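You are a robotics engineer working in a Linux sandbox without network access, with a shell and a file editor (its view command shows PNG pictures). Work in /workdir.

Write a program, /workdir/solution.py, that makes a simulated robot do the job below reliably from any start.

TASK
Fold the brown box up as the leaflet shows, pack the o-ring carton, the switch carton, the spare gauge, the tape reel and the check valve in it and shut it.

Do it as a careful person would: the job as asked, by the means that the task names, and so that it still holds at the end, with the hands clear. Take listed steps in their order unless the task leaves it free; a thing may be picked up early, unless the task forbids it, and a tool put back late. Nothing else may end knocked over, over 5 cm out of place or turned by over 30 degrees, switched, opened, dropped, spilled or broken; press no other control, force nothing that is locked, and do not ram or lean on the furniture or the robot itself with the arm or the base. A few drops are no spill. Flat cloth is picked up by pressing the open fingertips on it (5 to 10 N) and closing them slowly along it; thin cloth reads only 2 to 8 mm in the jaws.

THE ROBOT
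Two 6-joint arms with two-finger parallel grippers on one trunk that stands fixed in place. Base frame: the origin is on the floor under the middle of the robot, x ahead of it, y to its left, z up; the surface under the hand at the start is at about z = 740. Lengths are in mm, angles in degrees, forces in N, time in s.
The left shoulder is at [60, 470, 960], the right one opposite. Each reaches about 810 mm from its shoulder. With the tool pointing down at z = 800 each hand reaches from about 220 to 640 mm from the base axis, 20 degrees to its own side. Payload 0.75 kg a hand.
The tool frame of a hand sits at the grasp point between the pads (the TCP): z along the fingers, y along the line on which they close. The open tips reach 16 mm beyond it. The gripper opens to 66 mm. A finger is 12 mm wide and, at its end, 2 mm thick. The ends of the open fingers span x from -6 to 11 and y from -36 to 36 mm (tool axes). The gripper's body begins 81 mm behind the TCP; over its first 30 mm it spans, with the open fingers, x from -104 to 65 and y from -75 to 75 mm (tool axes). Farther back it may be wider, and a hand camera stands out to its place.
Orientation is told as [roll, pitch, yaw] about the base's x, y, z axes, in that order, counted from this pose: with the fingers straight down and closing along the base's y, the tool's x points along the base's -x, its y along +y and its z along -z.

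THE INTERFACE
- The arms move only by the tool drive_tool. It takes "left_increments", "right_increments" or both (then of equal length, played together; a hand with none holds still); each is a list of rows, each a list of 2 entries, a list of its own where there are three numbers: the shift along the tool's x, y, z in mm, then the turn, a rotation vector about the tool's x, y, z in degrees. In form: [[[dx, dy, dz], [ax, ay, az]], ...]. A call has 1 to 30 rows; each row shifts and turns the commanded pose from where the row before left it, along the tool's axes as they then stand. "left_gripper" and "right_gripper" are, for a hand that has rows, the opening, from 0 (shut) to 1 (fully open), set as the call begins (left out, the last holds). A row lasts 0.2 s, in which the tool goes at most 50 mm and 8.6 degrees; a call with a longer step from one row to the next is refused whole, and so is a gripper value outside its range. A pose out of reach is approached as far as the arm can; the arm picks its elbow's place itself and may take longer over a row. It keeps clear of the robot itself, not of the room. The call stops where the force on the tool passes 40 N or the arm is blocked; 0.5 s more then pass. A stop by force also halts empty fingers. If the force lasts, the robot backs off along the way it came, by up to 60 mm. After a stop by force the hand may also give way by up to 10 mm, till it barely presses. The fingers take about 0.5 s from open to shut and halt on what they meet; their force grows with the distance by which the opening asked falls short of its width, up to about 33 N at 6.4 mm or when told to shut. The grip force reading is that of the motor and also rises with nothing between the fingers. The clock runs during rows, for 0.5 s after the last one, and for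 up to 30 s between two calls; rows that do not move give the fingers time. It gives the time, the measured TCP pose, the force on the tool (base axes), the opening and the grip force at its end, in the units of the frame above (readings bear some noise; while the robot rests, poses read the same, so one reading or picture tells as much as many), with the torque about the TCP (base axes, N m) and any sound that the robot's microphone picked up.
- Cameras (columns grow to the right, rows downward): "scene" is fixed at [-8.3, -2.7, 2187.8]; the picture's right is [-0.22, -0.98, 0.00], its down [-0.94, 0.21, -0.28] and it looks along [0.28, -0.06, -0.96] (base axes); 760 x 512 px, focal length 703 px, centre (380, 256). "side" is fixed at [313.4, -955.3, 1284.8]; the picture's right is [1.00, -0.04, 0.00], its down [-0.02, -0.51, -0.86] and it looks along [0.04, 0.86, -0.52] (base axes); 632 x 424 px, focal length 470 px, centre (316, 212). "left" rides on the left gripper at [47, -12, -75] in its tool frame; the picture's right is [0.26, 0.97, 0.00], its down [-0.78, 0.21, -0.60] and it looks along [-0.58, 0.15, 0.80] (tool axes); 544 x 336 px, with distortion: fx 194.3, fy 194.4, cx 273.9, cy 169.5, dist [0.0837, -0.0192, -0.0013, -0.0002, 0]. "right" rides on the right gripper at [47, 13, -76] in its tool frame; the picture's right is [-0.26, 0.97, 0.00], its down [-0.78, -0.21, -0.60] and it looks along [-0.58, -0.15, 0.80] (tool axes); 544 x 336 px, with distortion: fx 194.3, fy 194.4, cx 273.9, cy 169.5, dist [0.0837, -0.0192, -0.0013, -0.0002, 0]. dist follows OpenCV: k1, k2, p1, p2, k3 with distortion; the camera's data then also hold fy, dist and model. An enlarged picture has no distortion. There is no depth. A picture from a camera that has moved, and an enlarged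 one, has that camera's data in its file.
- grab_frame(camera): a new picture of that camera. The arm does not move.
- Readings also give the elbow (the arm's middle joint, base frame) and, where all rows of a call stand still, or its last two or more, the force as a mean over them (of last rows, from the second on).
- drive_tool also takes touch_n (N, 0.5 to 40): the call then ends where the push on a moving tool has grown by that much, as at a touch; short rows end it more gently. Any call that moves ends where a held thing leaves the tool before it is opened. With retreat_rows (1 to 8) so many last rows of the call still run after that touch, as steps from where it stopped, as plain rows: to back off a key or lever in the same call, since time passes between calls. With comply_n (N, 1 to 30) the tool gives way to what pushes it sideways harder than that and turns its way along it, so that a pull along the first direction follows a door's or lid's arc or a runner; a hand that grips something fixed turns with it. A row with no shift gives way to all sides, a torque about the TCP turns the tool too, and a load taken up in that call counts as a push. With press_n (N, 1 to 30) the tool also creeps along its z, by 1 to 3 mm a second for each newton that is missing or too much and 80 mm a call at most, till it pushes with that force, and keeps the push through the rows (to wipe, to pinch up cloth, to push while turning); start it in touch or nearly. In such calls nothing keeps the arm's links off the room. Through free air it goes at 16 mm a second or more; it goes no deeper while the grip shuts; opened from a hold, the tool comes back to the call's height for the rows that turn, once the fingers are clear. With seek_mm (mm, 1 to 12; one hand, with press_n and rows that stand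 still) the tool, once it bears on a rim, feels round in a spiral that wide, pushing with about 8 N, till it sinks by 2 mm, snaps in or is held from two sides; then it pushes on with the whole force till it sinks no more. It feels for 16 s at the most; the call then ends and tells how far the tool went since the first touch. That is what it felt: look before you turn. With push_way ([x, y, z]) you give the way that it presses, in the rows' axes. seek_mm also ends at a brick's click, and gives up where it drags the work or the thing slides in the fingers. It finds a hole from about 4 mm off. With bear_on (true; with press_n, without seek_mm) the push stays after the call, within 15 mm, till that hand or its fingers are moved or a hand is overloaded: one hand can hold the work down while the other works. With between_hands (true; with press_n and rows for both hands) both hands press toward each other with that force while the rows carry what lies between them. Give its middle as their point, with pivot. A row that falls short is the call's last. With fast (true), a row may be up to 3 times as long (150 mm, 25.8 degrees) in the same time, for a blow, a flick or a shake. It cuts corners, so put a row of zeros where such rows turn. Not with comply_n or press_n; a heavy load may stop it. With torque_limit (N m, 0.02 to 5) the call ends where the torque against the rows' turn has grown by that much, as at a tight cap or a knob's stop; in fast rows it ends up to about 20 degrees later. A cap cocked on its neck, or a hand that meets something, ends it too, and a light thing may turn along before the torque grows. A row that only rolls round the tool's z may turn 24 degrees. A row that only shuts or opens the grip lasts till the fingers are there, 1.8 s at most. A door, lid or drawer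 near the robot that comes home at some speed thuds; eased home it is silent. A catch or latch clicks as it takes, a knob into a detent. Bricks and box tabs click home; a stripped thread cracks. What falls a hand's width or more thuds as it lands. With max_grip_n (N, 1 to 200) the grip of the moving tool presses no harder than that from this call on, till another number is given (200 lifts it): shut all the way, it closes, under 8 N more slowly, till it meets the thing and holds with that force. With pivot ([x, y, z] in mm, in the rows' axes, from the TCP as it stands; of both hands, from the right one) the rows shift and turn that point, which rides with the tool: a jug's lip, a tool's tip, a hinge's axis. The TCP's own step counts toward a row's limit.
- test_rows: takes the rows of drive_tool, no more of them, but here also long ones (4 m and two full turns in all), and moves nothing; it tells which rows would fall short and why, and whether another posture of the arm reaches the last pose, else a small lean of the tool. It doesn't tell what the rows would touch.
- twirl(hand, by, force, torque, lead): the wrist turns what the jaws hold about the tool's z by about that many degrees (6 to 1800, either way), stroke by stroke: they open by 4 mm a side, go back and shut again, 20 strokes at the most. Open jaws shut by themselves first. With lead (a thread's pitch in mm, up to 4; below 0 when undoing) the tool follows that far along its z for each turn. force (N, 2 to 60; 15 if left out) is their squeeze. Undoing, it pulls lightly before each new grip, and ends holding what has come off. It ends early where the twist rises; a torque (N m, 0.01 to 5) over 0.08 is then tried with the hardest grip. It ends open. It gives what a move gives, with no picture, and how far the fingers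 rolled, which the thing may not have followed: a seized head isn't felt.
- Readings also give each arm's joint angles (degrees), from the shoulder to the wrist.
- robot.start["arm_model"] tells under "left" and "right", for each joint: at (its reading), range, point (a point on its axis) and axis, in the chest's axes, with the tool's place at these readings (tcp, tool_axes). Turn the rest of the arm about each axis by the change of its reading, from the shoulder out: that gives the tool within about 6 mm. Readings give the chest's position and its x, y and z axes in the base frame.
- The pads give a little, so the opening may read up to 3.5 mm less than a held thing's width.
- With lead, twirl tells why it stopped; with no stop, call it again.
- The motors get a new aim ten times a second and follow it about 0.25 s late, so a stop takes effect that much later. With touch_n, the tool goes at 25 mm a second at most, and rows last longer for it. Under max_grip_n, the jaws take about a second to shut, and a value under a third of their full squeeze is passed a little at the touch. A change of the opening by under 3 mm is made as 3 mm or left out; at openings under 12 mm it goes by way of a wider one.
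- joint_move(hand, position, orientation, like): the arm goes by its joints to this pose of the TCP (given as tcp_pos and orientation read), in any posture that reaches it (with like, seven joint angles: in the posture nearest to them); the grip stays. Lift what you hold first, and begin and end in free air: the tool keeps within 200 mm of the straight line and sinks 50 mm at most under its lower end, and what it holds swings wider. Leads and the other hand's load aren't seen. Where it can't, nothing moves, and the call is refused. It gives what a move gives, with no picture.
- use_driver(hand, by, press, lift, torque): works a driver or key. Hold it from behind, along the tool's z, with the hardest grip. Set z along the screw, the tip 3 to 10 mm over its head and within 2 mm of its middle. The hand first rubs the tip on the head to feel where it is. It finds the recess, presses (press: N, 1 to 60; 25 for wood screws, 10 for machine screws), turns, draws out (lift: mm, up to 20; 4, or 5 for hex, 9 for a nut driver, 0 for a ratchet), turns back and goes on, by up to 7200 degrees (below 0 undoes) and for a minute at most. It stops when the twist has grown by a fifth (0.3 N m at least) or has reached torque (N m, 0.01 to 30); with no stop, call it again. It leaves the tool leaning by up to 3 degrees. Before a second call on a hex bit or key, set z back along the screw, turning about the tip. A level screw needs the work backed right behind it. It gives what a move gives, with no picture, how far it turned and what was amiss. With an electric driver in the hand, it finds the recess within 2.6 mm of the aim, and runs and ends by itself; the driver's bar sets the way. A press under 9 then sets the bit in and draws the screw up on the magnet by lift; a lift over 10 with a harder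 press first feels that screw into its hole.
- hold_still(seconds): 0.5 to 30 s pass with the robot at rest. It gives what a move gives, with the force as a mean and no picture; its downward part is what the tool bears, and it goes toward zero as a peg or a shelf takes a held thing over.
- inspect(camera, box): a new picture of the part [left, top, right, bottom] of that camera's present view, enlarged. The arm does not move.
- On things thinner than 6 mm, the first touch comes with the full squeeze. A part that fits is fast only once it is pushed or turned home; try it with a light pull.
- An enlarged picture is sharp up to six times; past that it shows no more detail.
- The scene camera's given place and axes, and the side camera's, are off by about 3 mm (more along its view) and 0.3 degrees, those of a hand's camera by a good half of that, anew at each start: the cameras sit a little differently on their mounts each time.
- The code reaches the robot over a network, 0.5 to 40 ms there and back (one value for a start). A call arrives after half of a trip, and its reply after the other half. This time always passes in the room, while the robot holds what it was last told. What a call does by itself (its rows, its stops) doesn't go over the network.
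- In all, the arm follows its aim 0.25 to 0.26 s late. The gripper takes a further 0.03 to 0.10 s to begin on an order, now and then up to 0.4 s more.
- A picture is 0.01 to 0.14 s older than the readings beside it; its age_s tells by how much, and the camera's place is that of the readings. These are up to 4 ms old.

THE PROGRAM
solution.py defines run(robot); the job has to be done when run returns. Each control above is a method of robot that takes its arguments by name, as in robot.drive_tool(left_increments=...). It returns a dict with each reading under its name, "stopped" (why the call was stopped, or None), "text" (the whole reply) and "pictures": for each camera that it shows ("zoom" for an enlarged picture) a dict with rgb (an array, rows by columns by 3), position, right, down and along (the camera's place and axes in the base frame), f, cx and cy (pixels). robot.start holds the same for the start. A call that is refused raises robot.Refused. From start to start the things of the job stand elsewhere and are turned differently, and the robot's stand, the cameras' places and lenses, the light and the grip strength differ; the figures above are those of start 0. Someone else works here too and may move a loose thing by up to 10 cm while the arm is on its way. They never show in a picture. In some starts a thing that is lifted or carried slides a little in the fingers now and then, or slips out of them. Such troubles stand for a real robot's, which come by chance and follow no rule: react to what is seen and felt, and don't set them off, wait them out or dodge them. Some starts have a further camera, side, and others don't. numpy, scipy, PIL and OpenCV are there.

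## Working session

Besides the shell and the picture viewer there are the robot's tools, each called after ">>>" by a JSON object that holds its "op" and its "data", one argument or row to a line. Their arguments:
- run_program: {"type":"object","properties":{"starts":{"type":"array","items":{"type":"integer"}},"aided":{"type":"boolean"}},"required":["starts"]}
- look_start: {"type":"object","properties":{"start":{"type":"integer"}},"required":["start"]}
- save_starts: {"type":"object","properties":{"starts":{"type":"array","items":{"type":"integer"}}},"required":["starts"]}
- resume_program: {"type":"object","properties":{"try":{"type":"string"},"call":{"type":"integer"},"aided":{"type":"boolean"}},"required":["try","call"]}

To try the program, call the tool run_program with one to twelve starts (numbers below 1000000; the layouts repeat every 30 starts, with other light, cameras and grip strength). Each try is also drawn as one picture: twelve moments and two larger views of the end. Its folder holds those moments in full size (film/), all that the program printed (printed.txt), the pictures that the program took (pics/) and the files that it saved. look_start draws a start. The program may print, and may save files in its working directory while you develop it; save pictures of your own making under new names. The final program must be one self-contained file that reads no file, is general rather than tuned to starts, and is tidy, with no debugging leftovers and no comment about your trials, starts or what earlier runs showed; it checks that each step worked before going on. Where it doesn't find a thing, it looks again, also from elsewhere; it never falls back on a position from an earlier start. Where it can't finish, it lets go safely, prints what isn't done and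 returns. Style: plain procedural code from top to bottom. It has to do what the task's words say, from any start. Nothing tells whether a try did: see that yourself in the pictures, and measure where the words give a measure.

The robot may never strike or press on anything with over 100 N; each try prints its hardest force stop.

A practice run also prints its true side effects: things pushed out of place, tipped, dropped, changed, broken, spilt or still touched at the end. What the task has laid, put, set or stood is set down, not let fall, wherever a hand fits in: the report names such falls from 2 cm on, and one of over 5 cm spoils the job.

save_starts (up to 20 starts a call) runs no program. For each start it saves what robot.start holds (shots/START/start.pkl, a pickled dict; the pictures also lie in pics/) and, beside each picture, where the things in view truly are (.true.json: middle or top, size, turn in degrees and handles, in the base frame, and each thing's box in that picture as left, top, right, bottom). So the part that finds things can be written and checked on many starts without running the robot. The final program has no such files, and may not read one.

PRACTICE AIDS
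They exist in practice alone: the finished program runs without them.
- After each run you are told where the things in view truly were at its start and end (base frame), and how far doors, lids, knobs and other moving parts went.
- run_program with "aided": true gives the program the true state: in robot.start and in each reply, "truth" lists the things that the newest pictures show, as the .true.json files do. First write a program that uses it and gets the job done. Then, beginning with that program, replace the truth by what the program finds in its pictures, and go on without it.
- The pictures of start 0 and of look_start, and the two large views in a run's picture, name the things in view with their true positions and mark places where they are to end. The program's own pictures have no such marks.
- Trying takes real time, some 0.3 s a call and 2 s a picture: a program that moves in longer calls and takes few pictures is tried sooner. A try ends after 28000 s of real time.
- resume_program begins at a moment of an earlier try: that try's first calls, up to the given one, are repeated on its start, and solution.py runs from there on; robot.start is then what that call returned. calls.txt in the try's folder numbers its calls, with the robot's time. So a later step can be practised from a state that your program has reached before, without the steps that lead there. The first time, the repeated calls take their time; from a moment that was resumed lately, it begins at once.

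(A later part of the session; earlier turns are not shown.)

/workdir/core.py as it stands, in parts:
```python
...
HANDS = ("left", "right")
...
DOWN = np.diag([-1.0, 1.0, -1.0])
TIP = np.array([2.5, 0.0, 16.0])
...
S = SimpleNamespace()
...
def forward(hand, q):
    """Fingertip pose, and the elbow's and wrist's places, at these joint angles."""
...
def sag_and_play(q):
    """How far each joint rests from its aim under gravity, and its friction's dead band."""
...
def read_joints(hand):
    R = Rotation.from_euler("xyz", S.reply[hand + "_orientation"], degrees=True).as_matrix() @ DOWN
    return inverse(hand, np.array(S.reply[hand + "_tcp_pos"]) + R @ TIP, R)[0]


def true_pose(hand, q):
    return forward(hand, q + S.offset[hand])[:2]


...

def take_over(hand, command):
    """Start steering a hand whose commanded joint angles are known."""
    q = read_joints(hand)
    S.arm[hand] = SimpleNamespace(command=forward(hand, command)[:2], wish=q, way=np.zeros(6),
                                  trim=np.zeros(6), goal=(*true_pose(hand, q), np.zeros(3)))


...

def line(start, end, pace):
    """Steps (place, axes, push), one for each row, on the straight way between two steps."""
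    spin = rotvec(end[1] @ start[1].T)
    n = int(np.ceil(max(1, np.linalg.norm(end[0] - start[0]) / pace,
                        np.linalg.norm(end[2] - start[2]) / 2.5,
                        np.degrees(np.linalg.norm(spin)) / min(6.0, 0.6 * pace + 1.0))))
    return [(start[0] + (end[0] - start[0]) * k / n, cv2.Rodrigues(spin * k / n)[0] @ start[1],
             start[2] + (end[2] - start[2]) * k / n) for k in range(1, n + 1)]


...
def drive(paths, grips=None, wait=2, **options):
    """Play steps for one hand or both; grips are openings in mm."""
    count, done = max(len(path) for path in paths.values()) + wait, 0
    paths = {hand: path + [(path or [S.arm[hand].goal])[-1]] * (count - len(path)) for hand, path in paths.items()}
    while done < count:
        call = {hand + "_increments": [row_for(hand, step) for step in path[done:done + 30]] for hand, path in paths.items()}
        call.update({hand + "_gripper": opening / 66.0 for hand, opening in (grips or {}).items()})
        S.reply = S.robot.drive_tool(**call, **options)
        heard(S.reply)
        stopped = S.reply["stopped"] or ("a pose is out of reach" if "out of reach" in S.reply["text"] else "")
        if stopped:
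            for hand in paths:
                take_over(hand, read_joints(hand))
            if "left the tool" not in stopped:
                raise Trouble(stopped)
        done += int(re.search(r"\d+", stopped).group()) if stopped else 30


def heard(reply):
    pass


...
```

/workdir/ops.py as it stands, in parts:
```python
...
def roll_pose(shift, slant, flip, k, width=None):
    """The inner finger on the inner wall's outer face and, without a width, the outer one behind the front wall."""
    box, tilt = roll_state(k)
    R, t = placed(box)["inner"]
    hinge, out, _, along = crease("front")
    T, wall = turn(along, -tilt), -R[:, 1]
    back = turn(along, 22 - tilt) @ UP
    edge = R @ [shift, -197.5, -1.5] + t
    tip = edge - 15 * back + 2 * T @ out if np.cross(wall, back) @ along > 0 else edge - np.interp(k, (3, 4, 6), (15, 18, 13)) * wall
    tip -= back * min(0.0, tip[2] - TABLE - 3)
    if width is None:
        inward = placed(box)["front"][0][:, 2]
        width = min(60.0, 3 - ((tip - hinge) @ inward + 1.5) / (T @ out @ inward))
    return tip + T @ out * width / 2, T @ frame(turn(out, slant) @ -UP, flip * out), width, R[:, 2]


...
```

>>> {"op": "resume_program", "data": {
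  "try": "042_start11",
  "call": 230,
  "aided": true
}}

```text
start 11: the program ran to its end; ended at 647 s after 35 calls; force stops 0; side effects: none; picture: runs/043_start11/film.png
truly, at the start (base frame, mm): brown box middle [451.0, 29.0, 741.0], turned 180.0 degrees; o-ring carton middle [356.0, 317.0, 750.0], turned 5.0 degrees; brown box inside top [451.0, 27.0, 743.0], turned 180.0 degrees; switch carton middle [476.0, -413.0, 750.0], turned 175.0 degrees; spare gauge middle [365.0, -374.0, 751.0], turned -156.0 degrees; tape reel middle [500.0, 465.0, 748.0], turned 98.0 degrees; check valve middle [576.0, -376.0, 750.0], turned -162.0 degrees; brown box right front ear middle [324.0, 142.0, 741.0], turned to -0.0 degrees (shut 90.0, open 0.0); brown box right side middle [323.0, 29.0, 741.0], turned to 0.0 degrees (shut 90.0, open 0.0); brown box front wall middle [452.0, 142.0, 741.0], turned to -0.0 degrees (shut 90.0, open 0.0); brown box right back ear middle [323.0, -83.0, 741.0], turned to 0.0 degrees (shut 90.0, open 0.0); brown box right lid wing middle [333.0, -195.0, 741.0], turned to 0.0 degrees (shut 90.0, open 0.0); brown box wall top middle [452.0, 172.0, 741.0], turned to -0.0 degrees (shut 90.0, open 0.0); brown box inner wall middle [452.0, 201.0, 741.0], turned to -0.0 degrees (shut 90.0, open 0.0); brown box back wall middle [451.0, -85.0, 741.0], turned to -0.0 degrees (shut 90.0, open 0.0); brown box lid middle [450.0, -193.0, 741.0], turned to 0.0 degrees (shut 90.0, open 0.0)
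truly, at the end (base frame, mm): brown box middle [383.0, -10.0, 741.0], turned -178.0 degrees; o-ring carton middle [356.0, 317.0, 750.0], turned 5.0 degrees; brown box inside top [383.0, -11.0, 743.0], turned -178.0 degrees; switch carton middle [476.0, -413.0, 750.0], turned 175.0 degrees; spare gauge middle [365.0, -377.0, 751.0], turned -153.0 degrees; tape reel middle [500.0, 465.0, 748.0], turned 98.0 degrees; check valve middle [576.0, -376.0, 750.0], turned -162.0 degrees; brown box lid flap middle [396.0, -334.0, 742.0], turned to 0.0 degrees (shut 90.0, open 0.0); brown box right lid wing middle [275.0, -239.0, 742.0], turned to 0.2 degrees (shut 90.0, open 0.0)
truly, parts that move: brown box right front ear turns from 90 (shut) to 0 (open) degrees: -0 at the start, -41.8 to 154.1 on the way, 87.3 at the end; brown box right side turns from 90 (shut) to 0 (open) degrees: 0 at the start, 0 to 92.8 on the way, 90 at the end; brown box front wall turns from 90 (shut) to 0 (open) degrees: -0 at the start, -0.2 to 91 on the way, 51.5 at the end; brown box right back ear turns from 90 (shut) to 0 (open) degrees: 0 at the start, -41.9 to 152.9 on the way, 79.5 at the end; brown box right lid wing turns from 90 (shut) to 0 (open) degrees: 0 at the start, 0 to 0.2 on the way, 0.2 at the end; brown box wall top turns from 90 (shut) to 0 (open) degrees: -0 at the start, -0 to 96.5 on the way, 51.7 at the end; brown box inner wall turns from 90 (shut) to 0 (open) degrees: -0 at the start, -0 to 63.4 on the way, 32 at the end; brown box back wall turns from 90 (shut) to 0 (open) degrees: -0 at the start, -0.2 to 0.2 on the way, 0 at the end
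roll 11.59 left [0, 0, 1] ('right', 0, 60, 40, 45, 0)
look01 l 46 [-0.   0.2  0.   0.1  0.1  0. ] err [-2.6  2.4  0.5] S+=85(87) S-=86(85) FE+=87(81) FE-=87(81) BE+=87(80) BE-=85(81) inner=10(9)
open l d [2.5 0.  1.6] rot [ 0.2 -0.   0.2] F [-1.5  3.5  1.4] w 59.7 0.1 | FE+=84 S+=85 front=58 BE+=80 rim=13 inner=27 FE-=84 S-=85 BE-=81
3 l d [1.4 1.3 0.1] rot [0.5 0.2 0. ] F [-3.   5.4  3.4] w 59.7 0.0 | FE+=92 S+=85 front=91 BE+=80 rim=17 inner=32 FE-=91 S-=85 BE-=81
4 l d [ 2.1 -2.2  4.4] rot [-0.4 -0.5 -0.1] F [-1.8  0.8  5.3] w 54.0 0.9 | FE+=97 S+=85 front=91 BE+=80 rim=50 inner=36 FE-=96 S-=85 BE-=81
  !! stopped in row 3 (left hand): the held thing left the tool; the commanded pose is now the measured one
  !! stopped in row 4 (left hand): the held thing left the tool; the commanded pose is now the measured one
5 l d [ 8.8 -7.5 16.7] rot [-1.9 -1.7  0.5] F [-0.8  0.8  5.6] w 40.5 1.1 | FE+=95 S+=86 front=90 BE+=80 rim=64 inner=37 FE-=95 S-=85 BE-=80
6 l d [ 8.9 -7.4 18. ] rot [-1.6 -1.9  0.3] F [-1.9  0.7  5.1] w 28.9 6.1 | FE+=89 S+=89 front=87 BE+=80 rim=86 inner=43 FE-=89 S-=85 BE-=80
shut l d [ 8.3 -9.1 20.5] rot [-2.5 -1.8 -0. ] F [ 3.4 -4.4  3.4] w 13.5 23.4 | FE+=90 S+=90 front=89 BE+=80 rim=96 inner=63 FE-=90 S-=85 BE-=80
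look02 s 200 [] err [-2.5  3.6  0.7] S+=88(90) S-=90(90) FE+=90(87) FE-=90(87) BE+=87(80) BE-=85(80) front=90(52) rim=90(52) inner=90(32)
look03 s 201 [] err [-2.4  3.6  0.7] S+=88(90) S-=90(90) FE+=90(87) FE-=90(87) BE+=87(80) BE-=85(80) front=90(52) rim=90(52) inner=90(32)
end FE+=87 S+=90 front=52 BE+=80 rim=52 inner=32 FE-=87 S-=90 BE-=80
== saved front at call 265
```

```bash
cd /workdir; python3 - <<'E'
s=open('core.py').read()
i=s.index('def take_over('); j=s.index('def line(')
s=s[:i]+'''def take_over(hand):
    """Start steering a hand from where it is, by giving it a command that is known exactly."""
    q = read_joints(hand)
    p, R = forward(hand, q - sag_and_play(q)[0])[:2]
    S.reply = S.robot.joint_move(hand=hand, position=(p - R @ TIP).tolist(),
                                 orientation=Rotation.from_matrix(R @ DOWN).as_euler("xyz", degrees=True).tolist())
    heard(S.reply)
    q = read_joints(hand)
    S.arm[hand] = SimpleNamespace(command=(p, R), wish=q, way=np.zeros(6), trim=np.zeros(6),
                                  goal=(*true_pose(hand, q), np.zeros(3)))


def begin(robot):
    S.robot, S.reply, S.arm = robot, robot.start, {}
    S.offset = {hand: np.zeros(6) for hand in HANDS}
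    for hand in HANDS:
        take_over(hand)


'''+s[j:]
s=s.replace("take_over(hand, read_joints(hand))","take_over(hand)")
open('core.py','w').write(s)
s=open('ops.py').read()
s=s.replace("width = min(60.0, 3 - (","width = min(60.0, 6 - (")
open('ops.py','w').write(s)
E
```

```text
(no output)
```

>>> {"op": "resume_program", "data": {
  "try": "042_start11",
  "call": 230,
  "aided": true
}}

```text
start 11: the program ran to its end; ended at 646 s after 36 calls; force stops 0; side effects: none; picture: runs/044_start11/film.png
truly, at the start (base frame, mm): brown box middle [451.0, 29.0, 741.0], turned 180.0 degrees; o-ring carton middle [356.0, 317.0, 750.0], turned 5.0 degrees; brown box inside top [451.0, 27.0, 743.0], turned 180.0 degrees; switch carton middle [476.0, -413.0, 750.0], turned 175.0 degrees; spare gauge middle [365.0, -374.0, 751.0], turned -156.0 degrees; tape reel middle [500.0, 465.0, 748.0], turned 98.0 degrees; check valve middle [576.0, -376.0, 750.0], turned -162.0 degrees; brown box right front ear middle [324.0, 142.0, 741.0], turned to -0.0 degrees (shut 90.0, open 0.0); brown box right side middle [323.0, 29.0, 741.0], turned to 0.0 degrees (shut 90.0, open 0.0); brown box front wall middle [452.0, 142.0, 741.0], turned to -0.0 degrees (shut 90.0, open 0.0); brown box right back ear middle [323.0, -83.0, 741.0], turned to 0.0 degrees (shut 90.0, open 0.0); brown box right lid wing middle [333.0, -195.0, 741.0], turned to 0.0 degrees (shut 90.0, open 0.0); brown box wall top middle [452.0, 172.0, 741.0], turned to -0.0 degrees (shut 90.0, open 0.0); brown box inner wall middle [452.0, 201.0, 741.0], turned to -0.0 degrees (shut 90.0, open 0.0); brown box back wall middle [451.0, -85.0, 741.0], turned to -0.0 degrees (shut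 90.0, open 0.0); brown box lid middle [450.0, -193.0, 741.0], turned to 0.0 degrees (shut 90.0, open 0.0)
truly, at the end (base frame, mm): brown box middle [379.0, 6.0, 742.0], turned -177.0 degrees; o-ring carton middle [356.0, 317.0, 750.0], turned 5.0 degrees; brown box inside top [379.0, 4.0, 743.0], turned -177.0 degrees; switch carton middle [476.0, -413.0, 750.0], turned 175.0 degrees; spare gauge middle [365.0, -374.0, 751.0], turned -156.0 degrees; tape reel middle [500.0, 465.0, 748.0], turned 98.0 degrees; check valve middle [576.0, -376.0, 750.0], turned -162.0 degrees; brown box lid flap middle [395.0, -318.0, 742.0], turned to 0.1 degrees (shut 90.0, open 0.0)
truly, parts that move: brown box right front ear turns from 90 (shut) to 0 (open) degrees: -0 at the start, -0 to 101.9 on the way, 86.7 at the end; brown box right side turns from 90 (shut) to 0 (open) degrees: 0 at the start, 0 to 89.2 on the way, 89.2 at the end; brown box front wall turns from 90 (shut) to 0 (open) degrees: -0 at the start, -0.1 to 91.3 on the way, 51.4 at the end; brown box right back ear turns from 90 (shut) to 0 (open) degrees: 0 at the start, 0 to 79.6 on the way, 79.5 at the end; brown box right lid wing turns from 90 (shut) to 0 (open) degrees: 0 at the start, 0 to 0.2 on the way, 0.2 at the end; brown box wall top turns from 90 (shut) to 0 (open) degrees: -0 at the start, -0 to 86.5 on the way, 47 at the end; brown box inner wall turns from 90 (shut) to 0 (open) degrees: -0 at the start, -0 to 77.8 on the way, 40.2 at the end; brown box back wall turns from 90 (shut) to 0 (open) degrees: -0 at the start, -0.1 to 0.1 on the way, -0.1 at the end
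roll 11.6 left [0, 0, 1] ('right', 0, 60, 40, 45, 0)
look01 l 43 [-0.   0.2  0.   0.2  0.1  0. ] err [-2.6  2.4  0.5] S+=85(87) S-=86(85) FE+=87(81) FE-=87(81) BE+=87(80) BE-=85(81) inner=10(9)
open l d [ 2.9 -0.1  1.8] rot [ 0.2 -0.2  0.2] F [-0.8  4.6  0.8] w 59.9 0.0 | FE+=85 S+=85 front=60 BE+=80 rim=12 inner=24 FE-=84 S-=85 BE-=81
3 l d [ 1.3  2.  -1.1] rot [ 0.7  0.1 -0.1] F [-3.4  6.2  3.2] w 59.9 0.0 | FE+=99 S+=85 front=91 BE+=80 rim=18 inner=31 FE-=97 S-=85 BE-=81
4 l d [ 2.  -1.4  3. ] rot [-0.2 -0.5  0. ] F [-2.   1.8  5.1] w 56.7 0.4 | FE+=102 S+=84 front=91 BE+=80 rim=55 inner=32 FE-=100 S-=85 BE-=81
5 l d [ 2.9 -4.4  6. ] rot [-0.9 -0.8 -0. ] F [-2.9  2.7  6.5] w 43.2 1.6 | FE+=95 S+=86 front=91 BE+=80 rim=61 inner=56 FE-=95 S-=85 BE-=81
  !! stopped in row 3 (left hand): the held thing left the tool; the commanded pose is now the measured one
6 l d [0. 0. 0.] rot [0. 0. 0.] F [-0.7  2.4  0.1] w 30.2 2.1 | FE+=90 S+=88 front=88 BE+=80 rim=80 inner=63 FE-=90 S-=85 BE-=81
shut l d [ 3.8 -4.7  9.3] rot [-1.  -0.8  0.1] F [ 2.8 -3.7  3.7] w 15.9 21.6 | FE+=90 S+=89 front=89 BE+=80 rim=86 inner=78 FE-=90 S-=85 BE-=80
look02 s 191 [] err [-2.4  3.4  0.3] S+=87(89) S-=90(89) FE+=90(87) FE-=90(87) BE+=87(80) BE-=85(80) front=90(51) rim=90(47) inner=90(40)
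look03 s 193 [] err [-2.2  3.4  0.2] S+=87(89) S-=90(89) FE+=90(87) FE-=90(87) BE+=87(80) BE-=85(80) front=90(51) rim=90(47) inner=90(40)
end FE+=87 S+=89 front=51 BE+=80 rim=47 inner=40 FE-=87 S-=89 BE-=80
== saved front at call 266
```

```bash
cd /workdir; ls; wc -l core.py box.py plan.py see.py ops.py dev.py
```

```text
box.py
boxpose.json
calres.pkl
core.py
dev.py
geo_fit.py
idfit.py
lib.py
mont.py
ops.py
ops_pinch_old.py
ops_sweep_old.py
pics
plan.py
runs
see.py
shots
solution.py
start0
t1.py
t2.py
t3.py
t4.py
t5.py
t6.py
t7.py
t8.py
tools.py
v
  223 core.py
  231 box.py
   90 plan.py
  219 see.py
  362 ops.py
   74 dev.py
 1199 total
```

```bash
cd /workdir; cat core.py box.py
```

```text
import re
from types import SimpleNamespace

import cv2
import numpy as np
from scipy.optimize import least_squares
from scipy.spatial import ConvexHull
from scipy.spatial.transform import Rotation

HANDS = ("left", "right")
SHOULDER = {"left": np.array([60.0, 470.0, 960.0]), "right": np.array([60.0, -470.0, 960.0])}
SENSE = {"left": -1.0, "right": 1.0}
DOWN = np.diag([-1.0, 1.0, -1.0])
TIP = np.array([2.5, 0.0, 16.0])
UP = np.array([0.0, 0.0, 1.0])
STIFFNESS = np.array([43.0, 265.0, 227.0, 10.4, 37.0, 10.4])
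TABLE = 740.0

S = SimpleNamespace()


class Trouble(Exception):
    """A step that cannot be finished."""


def unit(v):
    v = np.asarray(v, float)
    return v / np.linalg.norm(v)


def turn(axis, degrees):
    return cv2.Rodrigues(np.asarray(axis, float) * np.radians(degrees))[0]


def rot_y(a):
    c, s = np.cos(a), np.sin(a)
    return np.array([[c, 0, s], [0, 1, 0], [-s, 0, c]])


def rot_z(a):
    c, s = np.cos(a), np.sin(a)
    return np.array([[c, -s, 0], [s, c, 0], [0, 0, 1]])


def rotvec(R):
    return Rotation.from_matrix(R).as_rotvec()


def wrap(degrees):
    return (degrees + 180.0) % 360.0 - 180.0


def frame(z, y):
    """Tool axes with the fingers along z, closing as nearly as may be along y."""
    z = unit(z)
    y = np.asarray(y, float)
    y = unit(y - (y @ z) * z)
    return np.column_stack([np.cross(y, z), y, z])


def lean(azimuth, tilt, roll=0.0):
    """Tool axes with the fingers leaning from straight down toward an azimuth."""
    a, t, r = np.radians([azimuth, tilt, roll])
    return rot_z(a) @ rot_y(-t) @ DOWN @ rot_z(r)


def forward(hand, q):
    """Fingertip pose, and the elbow's and wrist's places, at these joint angles."""
    a = np.radians(q)
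    waist = rot_z(SENSE[hand] * a[0])
    fore = waist @ rot_y(a[1] + a[2])
    R = fore @ rot_z(SENSE[hand] * a[3]) @ rot_y(a[4]) @ rot_z(SENSE[hand] * a[5])
    elbow = SHOULDER[hand] + waist @ rot_y(a[1]) @ [59.5, 0.0, 300.0]
    wrist = elbow + 300.0 * fore[:, 2]
    return wrist + 200.0 * R[:, 2] + R @ TIP, R, elbow, wrist


def inverse(hand, p, R):
    """Joint angles for a fingertip pose, elbow up; also the shoulder-to-wrist span."""
    w = p - R @ TIP - 200.0 * R[:, 2] - SHOULDER[hand]
    azimuth, span = np.arctan2(w[1], w[0]), np.linalg.norm(w)
    upper, kink = np.hypot(300.0, 59.5), np.arctan2(59.5, 300.0)
    bend = np.arccos(np.clip((span**2 - upper**2 - 300.0**2) / (600.0 * upper), -1, 1))
    lift = np.arctan2(np.hypot(w[0], w[1]), w[2]) - kink
    lift -= np.arctan2(300.0 * np.sin(bend), upper + 300.0 * np.cos(bend))
    M = (rot_z(azimuth) @ rot_y(lift + bend + kink)).T @ R
    s = SENSE[hand]
    q = [s * azimuth, lift, bend + kink, s * np.arctan2(M[1, 2], M[0, 2]),
         np.arccos(np.clip(M[2, 2], -1, 1)), s * np.arctan2(M[2, 1], -M[2, 0])]
    return np.degrees(q), span


def sag_and_play(q):
    """How far each joint rests from its aim under gravity, and its friction's dead band."""
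    a = np.radians(q)
    fore = np.sin(a[1] + a[2])
    hand = fore * np.cos(a[4]) + np.cos(a[1] + a[2]) * np.sin(a[4]) * np.cos(a[3])
    lift = 0.87 * np.sin(a[1]) + 0.95 * fore + 0.15 * hand - 0.12
    sag = np.array([0, lift, 0.37 * fore + 0.16 * hand + 0.25, 0, 0, 0])
    return sag, np.array([0.24, 0.25 + 0.38 * lift, 0.4, 0.09, 0.06, 0.28])


def give(hand, q, force):
    """The joints' deflection (degrees) at which the fingertip pushes with this force."""
    p = forward(hand, q)[0]
    levers = np.array([forward(hand, q + 0.01 * e)[0] - p for e in np.eye(6)])
    return np.degrees(levers @ force / np.radians(0.01) / 1000.0 / STIFFNESS)


def read_joints(hand):
    R = Rotation.from_euler("xyz", S.reply[hand + "_orientation"], degrees=True).as_matrix() @ DOWN
    return inverse(hand, np.array(S.reply[hand + "_tcp_pos"]) + R @ TIP, R)[0]


def true_pose(hand, q):
    return forward(hand, q + S.offset[hand])[:2]


def joints_for(hand, p, R):
    return inverse(hand, p, R)[0] - S.offset[hand]


def where(hand):
    """Where the fingertips are now."""
    return true_pose(hand, read_joints(hand))


def take_over(hand):
    """Start steering a hand from where it is, by giving it a command that is known exactly."""
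    q = read_joints(hand)
    p, R = forward(hand, q - sag_and_play(q)[0])[:2]
    S.reply = S.robot.joint_move(hand=hand, position=(p - R @ TIP).tolist(),
                                 orientation=Rotation.from_matrix(R @ DOWN).as_euler("xyz", degrees=True).tolist())
    heard(S.reply)
    q = read_joints(hand)
    S.arm[hand] = SimpleNamespace(command=(p, R), wish=q, way=np.zeros(6), trim=np.zeros(6),
                                  goal=(*true_pose(hand, q), np.zeros(3)))


def begin(robot):
    S.robot, S.reply, S.arm = robot, robot.start, {}
    S.offset = {hand: np.zeros(6) for hand in HANDS}
    for hand in HANDS:
        take_over(hand)


def line(start, end, pace):
    """Steps (place, axes, push), one for each row, on the straight way between two steps."""
    spin = rotvec(end[1] @ start[1].T)
    n = int(np.ceil(max(1, np.linalg.norm(end[0] - start[0]) / pace,
                        np.linalg.norm(end[2] - start[2]) / 2.5,
                        np.degrees(np.linalg.norm(spin)) / min(6.0, 0.6 * pace + 1.0))))
    return [(start[0] + (end[0] - start[0]) * k / n, cv2.Rodrigues(spin * k / n)[0] @ start[1],
             start[2] + (end[2] - start[2]) * k / n) for k in range(1, n + 1)]


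def route(hand, points, pace=25.0):
    """Steps from the hand's goal through points: (place, axes, push); None keeps what was."""
    steps = [S.arm[hand].goal]
    for point in points:
        point = (point + (None, None))[:3] if isinstance(point, tuple) else (point, None, None)
        end = tuple(old if new is None else np.asarray(new, float) for old, new in zip(steps[-1], point))
        steps += line(steps[-1], end, pace)
    return steps[1:]


def row_for(hand, step):
    """The row that brings the hand to its next step, allowing for sag and friction."""
    arm = S.arm[hand]
    q = joints_for(hand, step[0], step[1])
    wish = q + give(hand, q, step[2]) if step[2].any() else q
    arm.way = np.clip(arm.way + (wish - arm.wish) / 0.05, -1, 1)
    sag, play = sag_and_play(q)
    p, R = forward(hand, wish - sag + play * arm.way + arm.trim)[:2]
    p0, R0 = arm.command
    arm.command, arm.wish, arm.goal = (p, R), wish, step
    return [(R0.T @ (p - R @ TIP - p0 + R0 @ TIP)).tolist(), np.degrees(rotvec(R0.T @ R)).tolist()]


def drive(paths, grips=None, wait=2, **options):
    """Play steps for one hand or both; grips are openings in mm."""
    count, done = max(len(path) for path in paths.values()) + wait, 0
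    paths = {hand: path + [(path or [S.arm[hand].goal])[-1]] * (count - len(path)) for hand, path in paths.items()}
    while done < count:
        call = {hand + "_increments": [row_for(hand, step) for step in path[done:done + 30]] for hand, path in paths.items()}
        call.update({hand + "_gripper": opening / 66.0 for hand, opening in (grips or {}).items()})
        S.reply = S.robot.drive_tool(**call, **options)
        heard(S.reply)
        stopped = S.reply["stopped"] or ("a pose is out of reach" if "out of reach" in S.reply["text"] else "")
        if stopped:
            for hand in paths:
                take_over(hand)
            if "left the tool" not in stopped:
                raise Trouble(stopped)
        done += int(re.search(r"\d+", stopped).group()) if stopped else 30


def heard(reply):
    pass


def move(hand, *points, pace=25.0, grip=None, wait=2, **options):
    drive({hand: route(hand, points, pace)}, None if grip is None else {hand: grip}, wait, **options)


def swing(hand, pose, pace=5.0):
    """Poses on the way that the joints take to a pose."""
    a, b = joints_for(hand, *S.arm[hand].goal[:2]), joints_for(hand, *pose)
    n = int(np.ceil(max(1, np.max(np.abs(b - a) / np.array([0.6, 0.6, 0.8, 1, 0.8, 1])) / pace)))
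    poses = [true_pose(hand, a + (b - a) * k / n) for k in range(1, n)] + [pose]
    return route(hand, poses, 36.0)


def settle(hand, within=0.8, tries=2):
    """In free air, take up what the hand still lacks of its goal."""
    arm = S.arm[hand]
    for _ in range(tries):
        if np.linalg.norm(where(hand)[0] - arm.goal[0]) < within:
            return
        q = read_joints(hand)
        arm.trim += arm.wish - q
        arm.wish = q
        drive({hand: [arm.goal]})


# The blank in its own axes (y toward the lid): parent, a point on the crease, way outward, outline.
def mirrored(outline):
    return [(-x, y) for x, y in outline][::-1]


SIDE = [(101.5, -83.2), (154.4, -83.2), (154.4, 83.2), (101.5, 83.2)]
EAR = [(104.8, 83.3), (152.6, 83.3), (152.6, 122.6), (142.6, 143.1), (104.8, 143.1)]
FRONT_EAR = [(x, -y) for x, y in EAR][::-1]
WING = [(97, 146), (105, 147.4), (114.9, 153.7), (124, 164), (133, 178), (141.7, 195.4), (141.3, 278.5), (97, 295.8)]
PANELS = {
    "base": (None, (0, 0), (0, 1), [(-101.5, -86.5), (101.5, -86.5), (101.5, 86.5), (-101.5, 86.5)]),
    "side+": ("base", (101.5, 0), (1, 0), SIDE),
    "side-": ("base", (-101.5, 0), (-1, 0), mirrored(SIDE)),
    "front ear+": ("side+", (0, -83.25), (0, -1), FRONT_EAR),
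    "front ear-": ("side-", (0, -83.25), (0, -1), mirrored(FRONT_EAR)),
    "back ear+": ("side+", (0, 83.25), (0, 1), EAR),
    "back ear-": ("side-", (0, 83.25), (0, 1), mirrored(EAR)),
    "front": ("base", (0, -86.5), (0, -1), [(-103, -139.5), (103, -139.5), (103, -86.5), (-103, -86.5)]),
    "rim": ("front", (0, -139.5), (0, -1), [(-99, -146.3), (99, -146.3), (99, -139.5), (-99, -139.5)]),
    "inner": ("rim", (0, -146.3), (0, -1), [(-96, -197.5), (96, -197.5), (99, -146.3), (-99, -146.3)]),
    "back": ("base", (0, 86.5), (0, 1), [(-101.2, 86.5), (101.2, 86.5), (101.2, 139.6), (-101.2, 139.6)]),
    "lid": ("back", (0, 139.6), (0, 1), [(-97.3, 139.6), (97.3, 139.6), (97.3, 302.5), (-97.3, 302.5)]),
    "wing+": ("lid", (97, 0), (1, 0), WING),
    "wing-": ("lid", (-97, 0), (-1, 0), mirrored(WING)),
    "flap": ("lid", (0, 302.5), (0, 1), [(-92, 302.5), (92, 302.5), (80, 347), (-80, 347)]),
}
POSE = ["x", "y", "yaw"]


def within(name, points, margin=0.0):
    """Which of these points, in the blank's axes, lie on a panel."""
    a = np.array(PANELS[name][3], float)
    along = np.roll(a, -1, 0) - a
    out = np.column_stack([along[:, 1], -along[:, 0]]) / np.linalg.norm(along, axis=1)[:, None]
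    return (points[:, :2] @ out.T - (a * out).sum(1) <= margin).all(1)


def cut_edges(name):
    """Points every few mm along the cut edges of a panel, each with its outward direction."""
    corners, rows = np.array(PANELS[name][3], float), []
    for a, b in zip(corners, np.roll(corners, -1, 0)):
        n, along = max(1, int(np.linalg.norm(b - a) / 4)), unit(b - a)
        rows += [[*(a + (b - a) * (k + 0.5) / n), 0, along[1], -along[0], 0] for k in range(n)]
    rows = np.array(rows)
    keep = ~np.any([within(other, rows[:, :3] + rows[:, 3:]) for other in PANELS], 0)
    if name == "inner":
        rows[(rows[:, 1] < -197) & (abs(abs(rows[:, 0]) - 55.5) < 16), 1] -= 3.0
    return rows[keep]


EDGES = {name: cut_edges(name) for name in PANELS}


def flat_box(x, y, yaw):
    return {**dict.fromkeys(list(PANELS)[1:], 0.0), "x": x, "y": y, "yaw": yaw}


def placed(box):
    """Rotation and shift that take each panel from the blank's axes to where it is."""
    poses = {"base": (rot_z(np.radians(box["yaw"])), np.array([box["x"], box["y"], TABLE + 1.5]))}
    for name, (parent, point, (dx, dy), _) in list(PANELS.items())[1:]:
        R, t = poses[parent]
        bent, point = R @ turn((dy, -dx, 0), box[name]), np.array([*point, 0.0])
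        poses[name] = (bent, t + R @ point - bent @ point)
    return poses


def hand_hulls(p, R, opening):
    """Corner points of the convex parts of a hand."""
    def block(*rings):
        return p + np.array([(x, y, z) for xs, ys, z in rings for x in xs for y in ys], float) @ R.T
    w = opening / 2
    fingers = [block(((-6, 6), (s * w, s * (w + 2)), 0), ((-21, 25), (s * (w + 3), s * (w + 24)), -55),
                     ((-25, 30), (s * (w + 4), s * (w + 24)), -88)) for s in (1, -1)]
    return fingers + [block(((-15, 35), (-75, 75), -88), ((-15, 35), (-75, 75), -117)),
                      block(((-104, 40), (-27, 27), -117), ((-104, 40), (-27, 27), -160)),
                      block(((45, 65), (-25, 25), -83), ((20, 65), (-25, 25), -117)),
                      block(((-35, 35), (-35, 35), -117), ((-35, 35), (-35, 35), -216))]


def other(hand):
    return HANDS[hand == "left"]


def arm_hulls(hand, pose=None, width=None):
    """Corner points of the convex parts of a hand and its arm, where they are or would be."""
    p, R = pose or where(hand)
    _, _, elbow, wrist = forward(hand, inverse(hand, p, R)[0])
    cube = 32 * np.array([(x, y, z) for x in (-1, 1) for y in (-1, 1) for z in (-1, 1)])
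    links = [np.vstack([a + cube, b + cube]) for a, b in ((wrist, elbow), (elbow, SHOULDER[hand]))]
    return hand_hulls(p, R, opening(hand) if width is None else width) + links


def box_point(x, y, z=0.0):
    """A place given in the box's axes, z from the table."""
    return rot_z(np.radians(S.box["yaw"])) @ [x, y, z] + [S.box["x"], S.box["y"], TABLE]


def camera_of(picture):
    return np.column_stack([picture[k] for k in ("right", "down", "along")]), np.array(picture["position"], float)


def project(picture, camera, points):
    """Pixel places of points."""
    local = (points - camera[1]) @ camera[0]
    x, y = local[:, :2].T / np.maximum(local[:, 2], 1.0)
    k1, k2, p1, p2 = picture.get("dist", np.zeros(5))[:4]
    r2 = np.minimum(x * x + y * y, 3.2)
    radial = 1 + k1 * r2 + k2 * r2 * r2
    x, y = x * radial + 2 * p1 * x * y + p2 * (r2 + 2 * x * x), y * radial + p1 * (r2 + 2 * y * y) + 2 * p2 * x * y
    return np.column_stack([picture["cx"] + picture["f"] * x, picture["cy"] + picture.get("fy", picture["f"]) * y])


def cardness(rgb):
    """High on the card's faces, near zero on the table and on cut edges."""
    red, green, blue = cv2.split(cv2.GaussianBlur(rgb.astype(np.float32), (0, 0), 0.6))
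    table, card = (blue > 1.15 * red) & (blue > 40), (red > 1.35 * blue) & (red > 50) & (green > 0.65 * red)
    level = red - (np.median(red[table] / blue[table]) if table.sum() > 200 else 0.6) * blue
    return level / (np.median(level[card]) if card.sum() > 200 else 100.0)


def first_hit(poses, eye, points, skip=None):
    """At what fraction of the way from the eye to each point a panel is met (inf for none)."""
    best = np.full(len(points), np.inf)
    for name, (R, t) in poses.items():
        if name != skip:
            origin, rays = (eye - t) @ R, (points - eye) @ R
            for face in (1.5, -1.5):
                k = (face - origin[2]) / np.where(abs(rays[:, 2]) < 1e-6, 1e-6, rays[:, 2])
                best = np.where((k > 0) & within(name, origin + k[:, None] * rays), np.minimum(best, k), best)
    return best


def edge_near(image, pixels, normal, reach):
    """Where the image falls most steeply along each normal, and whether that is a clear edge."""
    width = max(1.0, reach / 4)
    steps, n = np.arange(-reach - width, reach + width + 0.1, 0.5), int(2 * width)
    grid = (pixels[:, None] + steps[:, None] * normal[:, None]).astype(np.float32)
    total = cv2.remap(image, grid, None, cv2.INTER_LINEAR, borderValue=np.nan)
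    blind = np.cumsum(np.isnan(total), 1)
    total = np.cumsum(np.clip(np.nan_to_num(total), -0.2, 1.3), 1)
    step = (2 * total[:, n:-n] - total[:, :-2 * n] - total[:, 2 * n:]) / n
    step[blind[:, 2 * n:] > blind[:, :-2 * n]] = 0
    offsets = steps[n:-n] + 0.25
    k = np.clip(np.argmax(step * (1 - 0.3 * (offsets / reach) ** 2), 1), 1, len(offsets) - 2)
    before, peak, after = (step[np.arange(len(k)), k + d] for d in (-1, 0, 1))
    shift = offsets[k] + 0.25 * (before - after) / np.minimum(before - 2 * peak + after, -1e-6)
    good = (peak > 0.2) & (peak >= np.maximum(before, after)) & (np.minimum(before, after) > 0)
    return pixels + shift[:, None] * normal, good


def normals(picture, camera, points, along):
    """Pixel places of points on edges, and the unit normals of the edges there."""
    pixels = project(picture, camera, points)
    tangent = project(picture, camera, points + along) - pixels
    return pixels, tangent[:, ::-1] * [1, -1] / (np.linalg.norm(tangent, axis=1)[:, None] + 1e-9)


def find_edges(view, camera, poses, reach, names=tuple(PANELS)[1:]):
    """Look for the box's cut edges near where they should be: (panel, points, pixels, normals)."""
    found, eye, width = [], camera[1], max(1.0, reach / 4)
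    for name in names:
        R, t = poses[name]
        facing = np.sign((eye - t) @ R[:, 2])
        local = EDGES[name][:, :3] + 1.5 * facing * UP
        points, out = local @ R.T + t, EDGES[name][:, 3:] @ R.T
        pixels, normal = normals(view.picture, camera, points, np.cross(R[:, 2], out))
        scale = ((project(view.picture, camera, points + out) - pixels) * normal).sum(1)
        normal, scale = normal * np.sign(scale)[:, None], abs(scale) + 1e-6
        cut = ((project(view.picture, camera, points - 3 * facing * R[:, 2]) - pixels) * normal).sum(1)
        clear = np.isinf(first_hit(poses, eye, points + out * (2 * width / scale)[:, None], name))
        good = (clear | (cut > 1.5 * width)) & (first_hit(poses, eye, points, name) > 0.99)
        good &= (25 * scale > 2 * width) & ((points - eye) @ camera[0][:, 2] > 20)
        if good.any():
            pixels, seen = edge_near(view.card, pixels[good], normal[good], reach)
            found.append((name, local[good][seen], pixels[seen], normal[good][seen]))
    return found


def fit(views, model, spread, reaches):
    """Adjust numbers, each of a known spread about zero, till the box's edges lie on those in the views.

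    The model gives, for these numbers, the box and each view's camera. Also returned: the numbers'
    remaining spread, and for each panel how many edge points agree.
    """
    def misses(numbers, edges):
        box, cameras = model(numbers)
        poses = placed(box)
        return np.concatenate([np.zeros(0)] + [
            ((project(view.picture, camera, local @ poses[name][0].T + poses[name][1]) - pixels) * normal).sum(1)
            for view, camera, found in zip(views, cameras, edges) for name, local, pixels, normal in found])
    numbers, spread = np.zeros(len(spread)), np.array(spread, float)
    for reach in reaches:
        box, cameras = model(numbers)
        edges = [find_edges(view, camera, placed(box), reach) for view, camera in zip(views, cameras)]
        miss = misses(numbers, edges)
        slopes = np.array([misses(numbers + 0.01 * e * spread, edges) - miss for e in np.eye(len(spread))]).T / 0.01
        change, noise = np.zeros(len(spread)), max(0.6, reach / 6)
        for soft in (6, 4, 3, 2, 1.5, 1, 1):
            weight = 0.3 / noise**2 / (1 + ((miss + slopes @ change) / (soft * noise)) ** 2) ** 2
            normal = slopes.T @ (slopes * weight[:, None]) + np.eye(len(spread))
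            change = np.linalg.solve(normal, -slopes.T @ (miss * weight) - numbers / spread)
        numbers += change * spread
    names = np.array([name for found in edges for name, local, _, _ in found for _ in local])
    agree = abs(miss + slopes @ change) < 1.0
    return numbers, spread * np.sqrt(np.diag(np.linalg.inv(normal))), {n: int(agree[names == n].sum()) for n in PANELS}


def view_of(picture, camera, hulls):
    """A picture made ready for fitting, blind where the robot's parts stand before the lens."""
    card = cardness(picture["rgb"])
    blind = np.zeros(card.shape, np.uint8)
    for corners in hulls:
        k = np.linspace(0, 1, 6)[:, None, None, None]
        points = (k * corners[:, None] + (1 - k) * corners[None]).reshape(-1, 3)
        points = points[(points - camera[1]) @ camera[0][:, 2] > 15]
        if len(points) > 2:
            pixels = np.clip(project(picture, camera, points), -3000, 4000)
            cv2.fillConvexPoly(blind, cv2.convexHull(pixels.astype(np.int32)), 1)
    dark = picture["rgb"].max(2) < 0.55 * np.percentile(picture["rgb"].max(2), 75)
    card[cv2.dilate(cv2.dilate(blind, np.ones((11, 11))) & dark, np.ones((5, 5))) > 0] = np.nan
    red, green, blue = cv2.split(cv2.GaussianBlur(picture["rgb"].astype(np.float32), (0, 0), 1.0))
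    brown = ((red > 1.4 * blue) & (green > 0.65 * red) & (red > 0.95 * green)).astype(np.float32) - (blue > 1.05 * red)
    return SimpleNamespace(picture=picture, camera=camera, card=card, brown=brown * ~np.isnan(card))


def shifted(camera, numbers):
    """A camera turned about its own place (degrees, base axes) and shifted."""
    return turn(numbers[:3], 1) @ camera[0], camera[1] + numbers[3:6]
```

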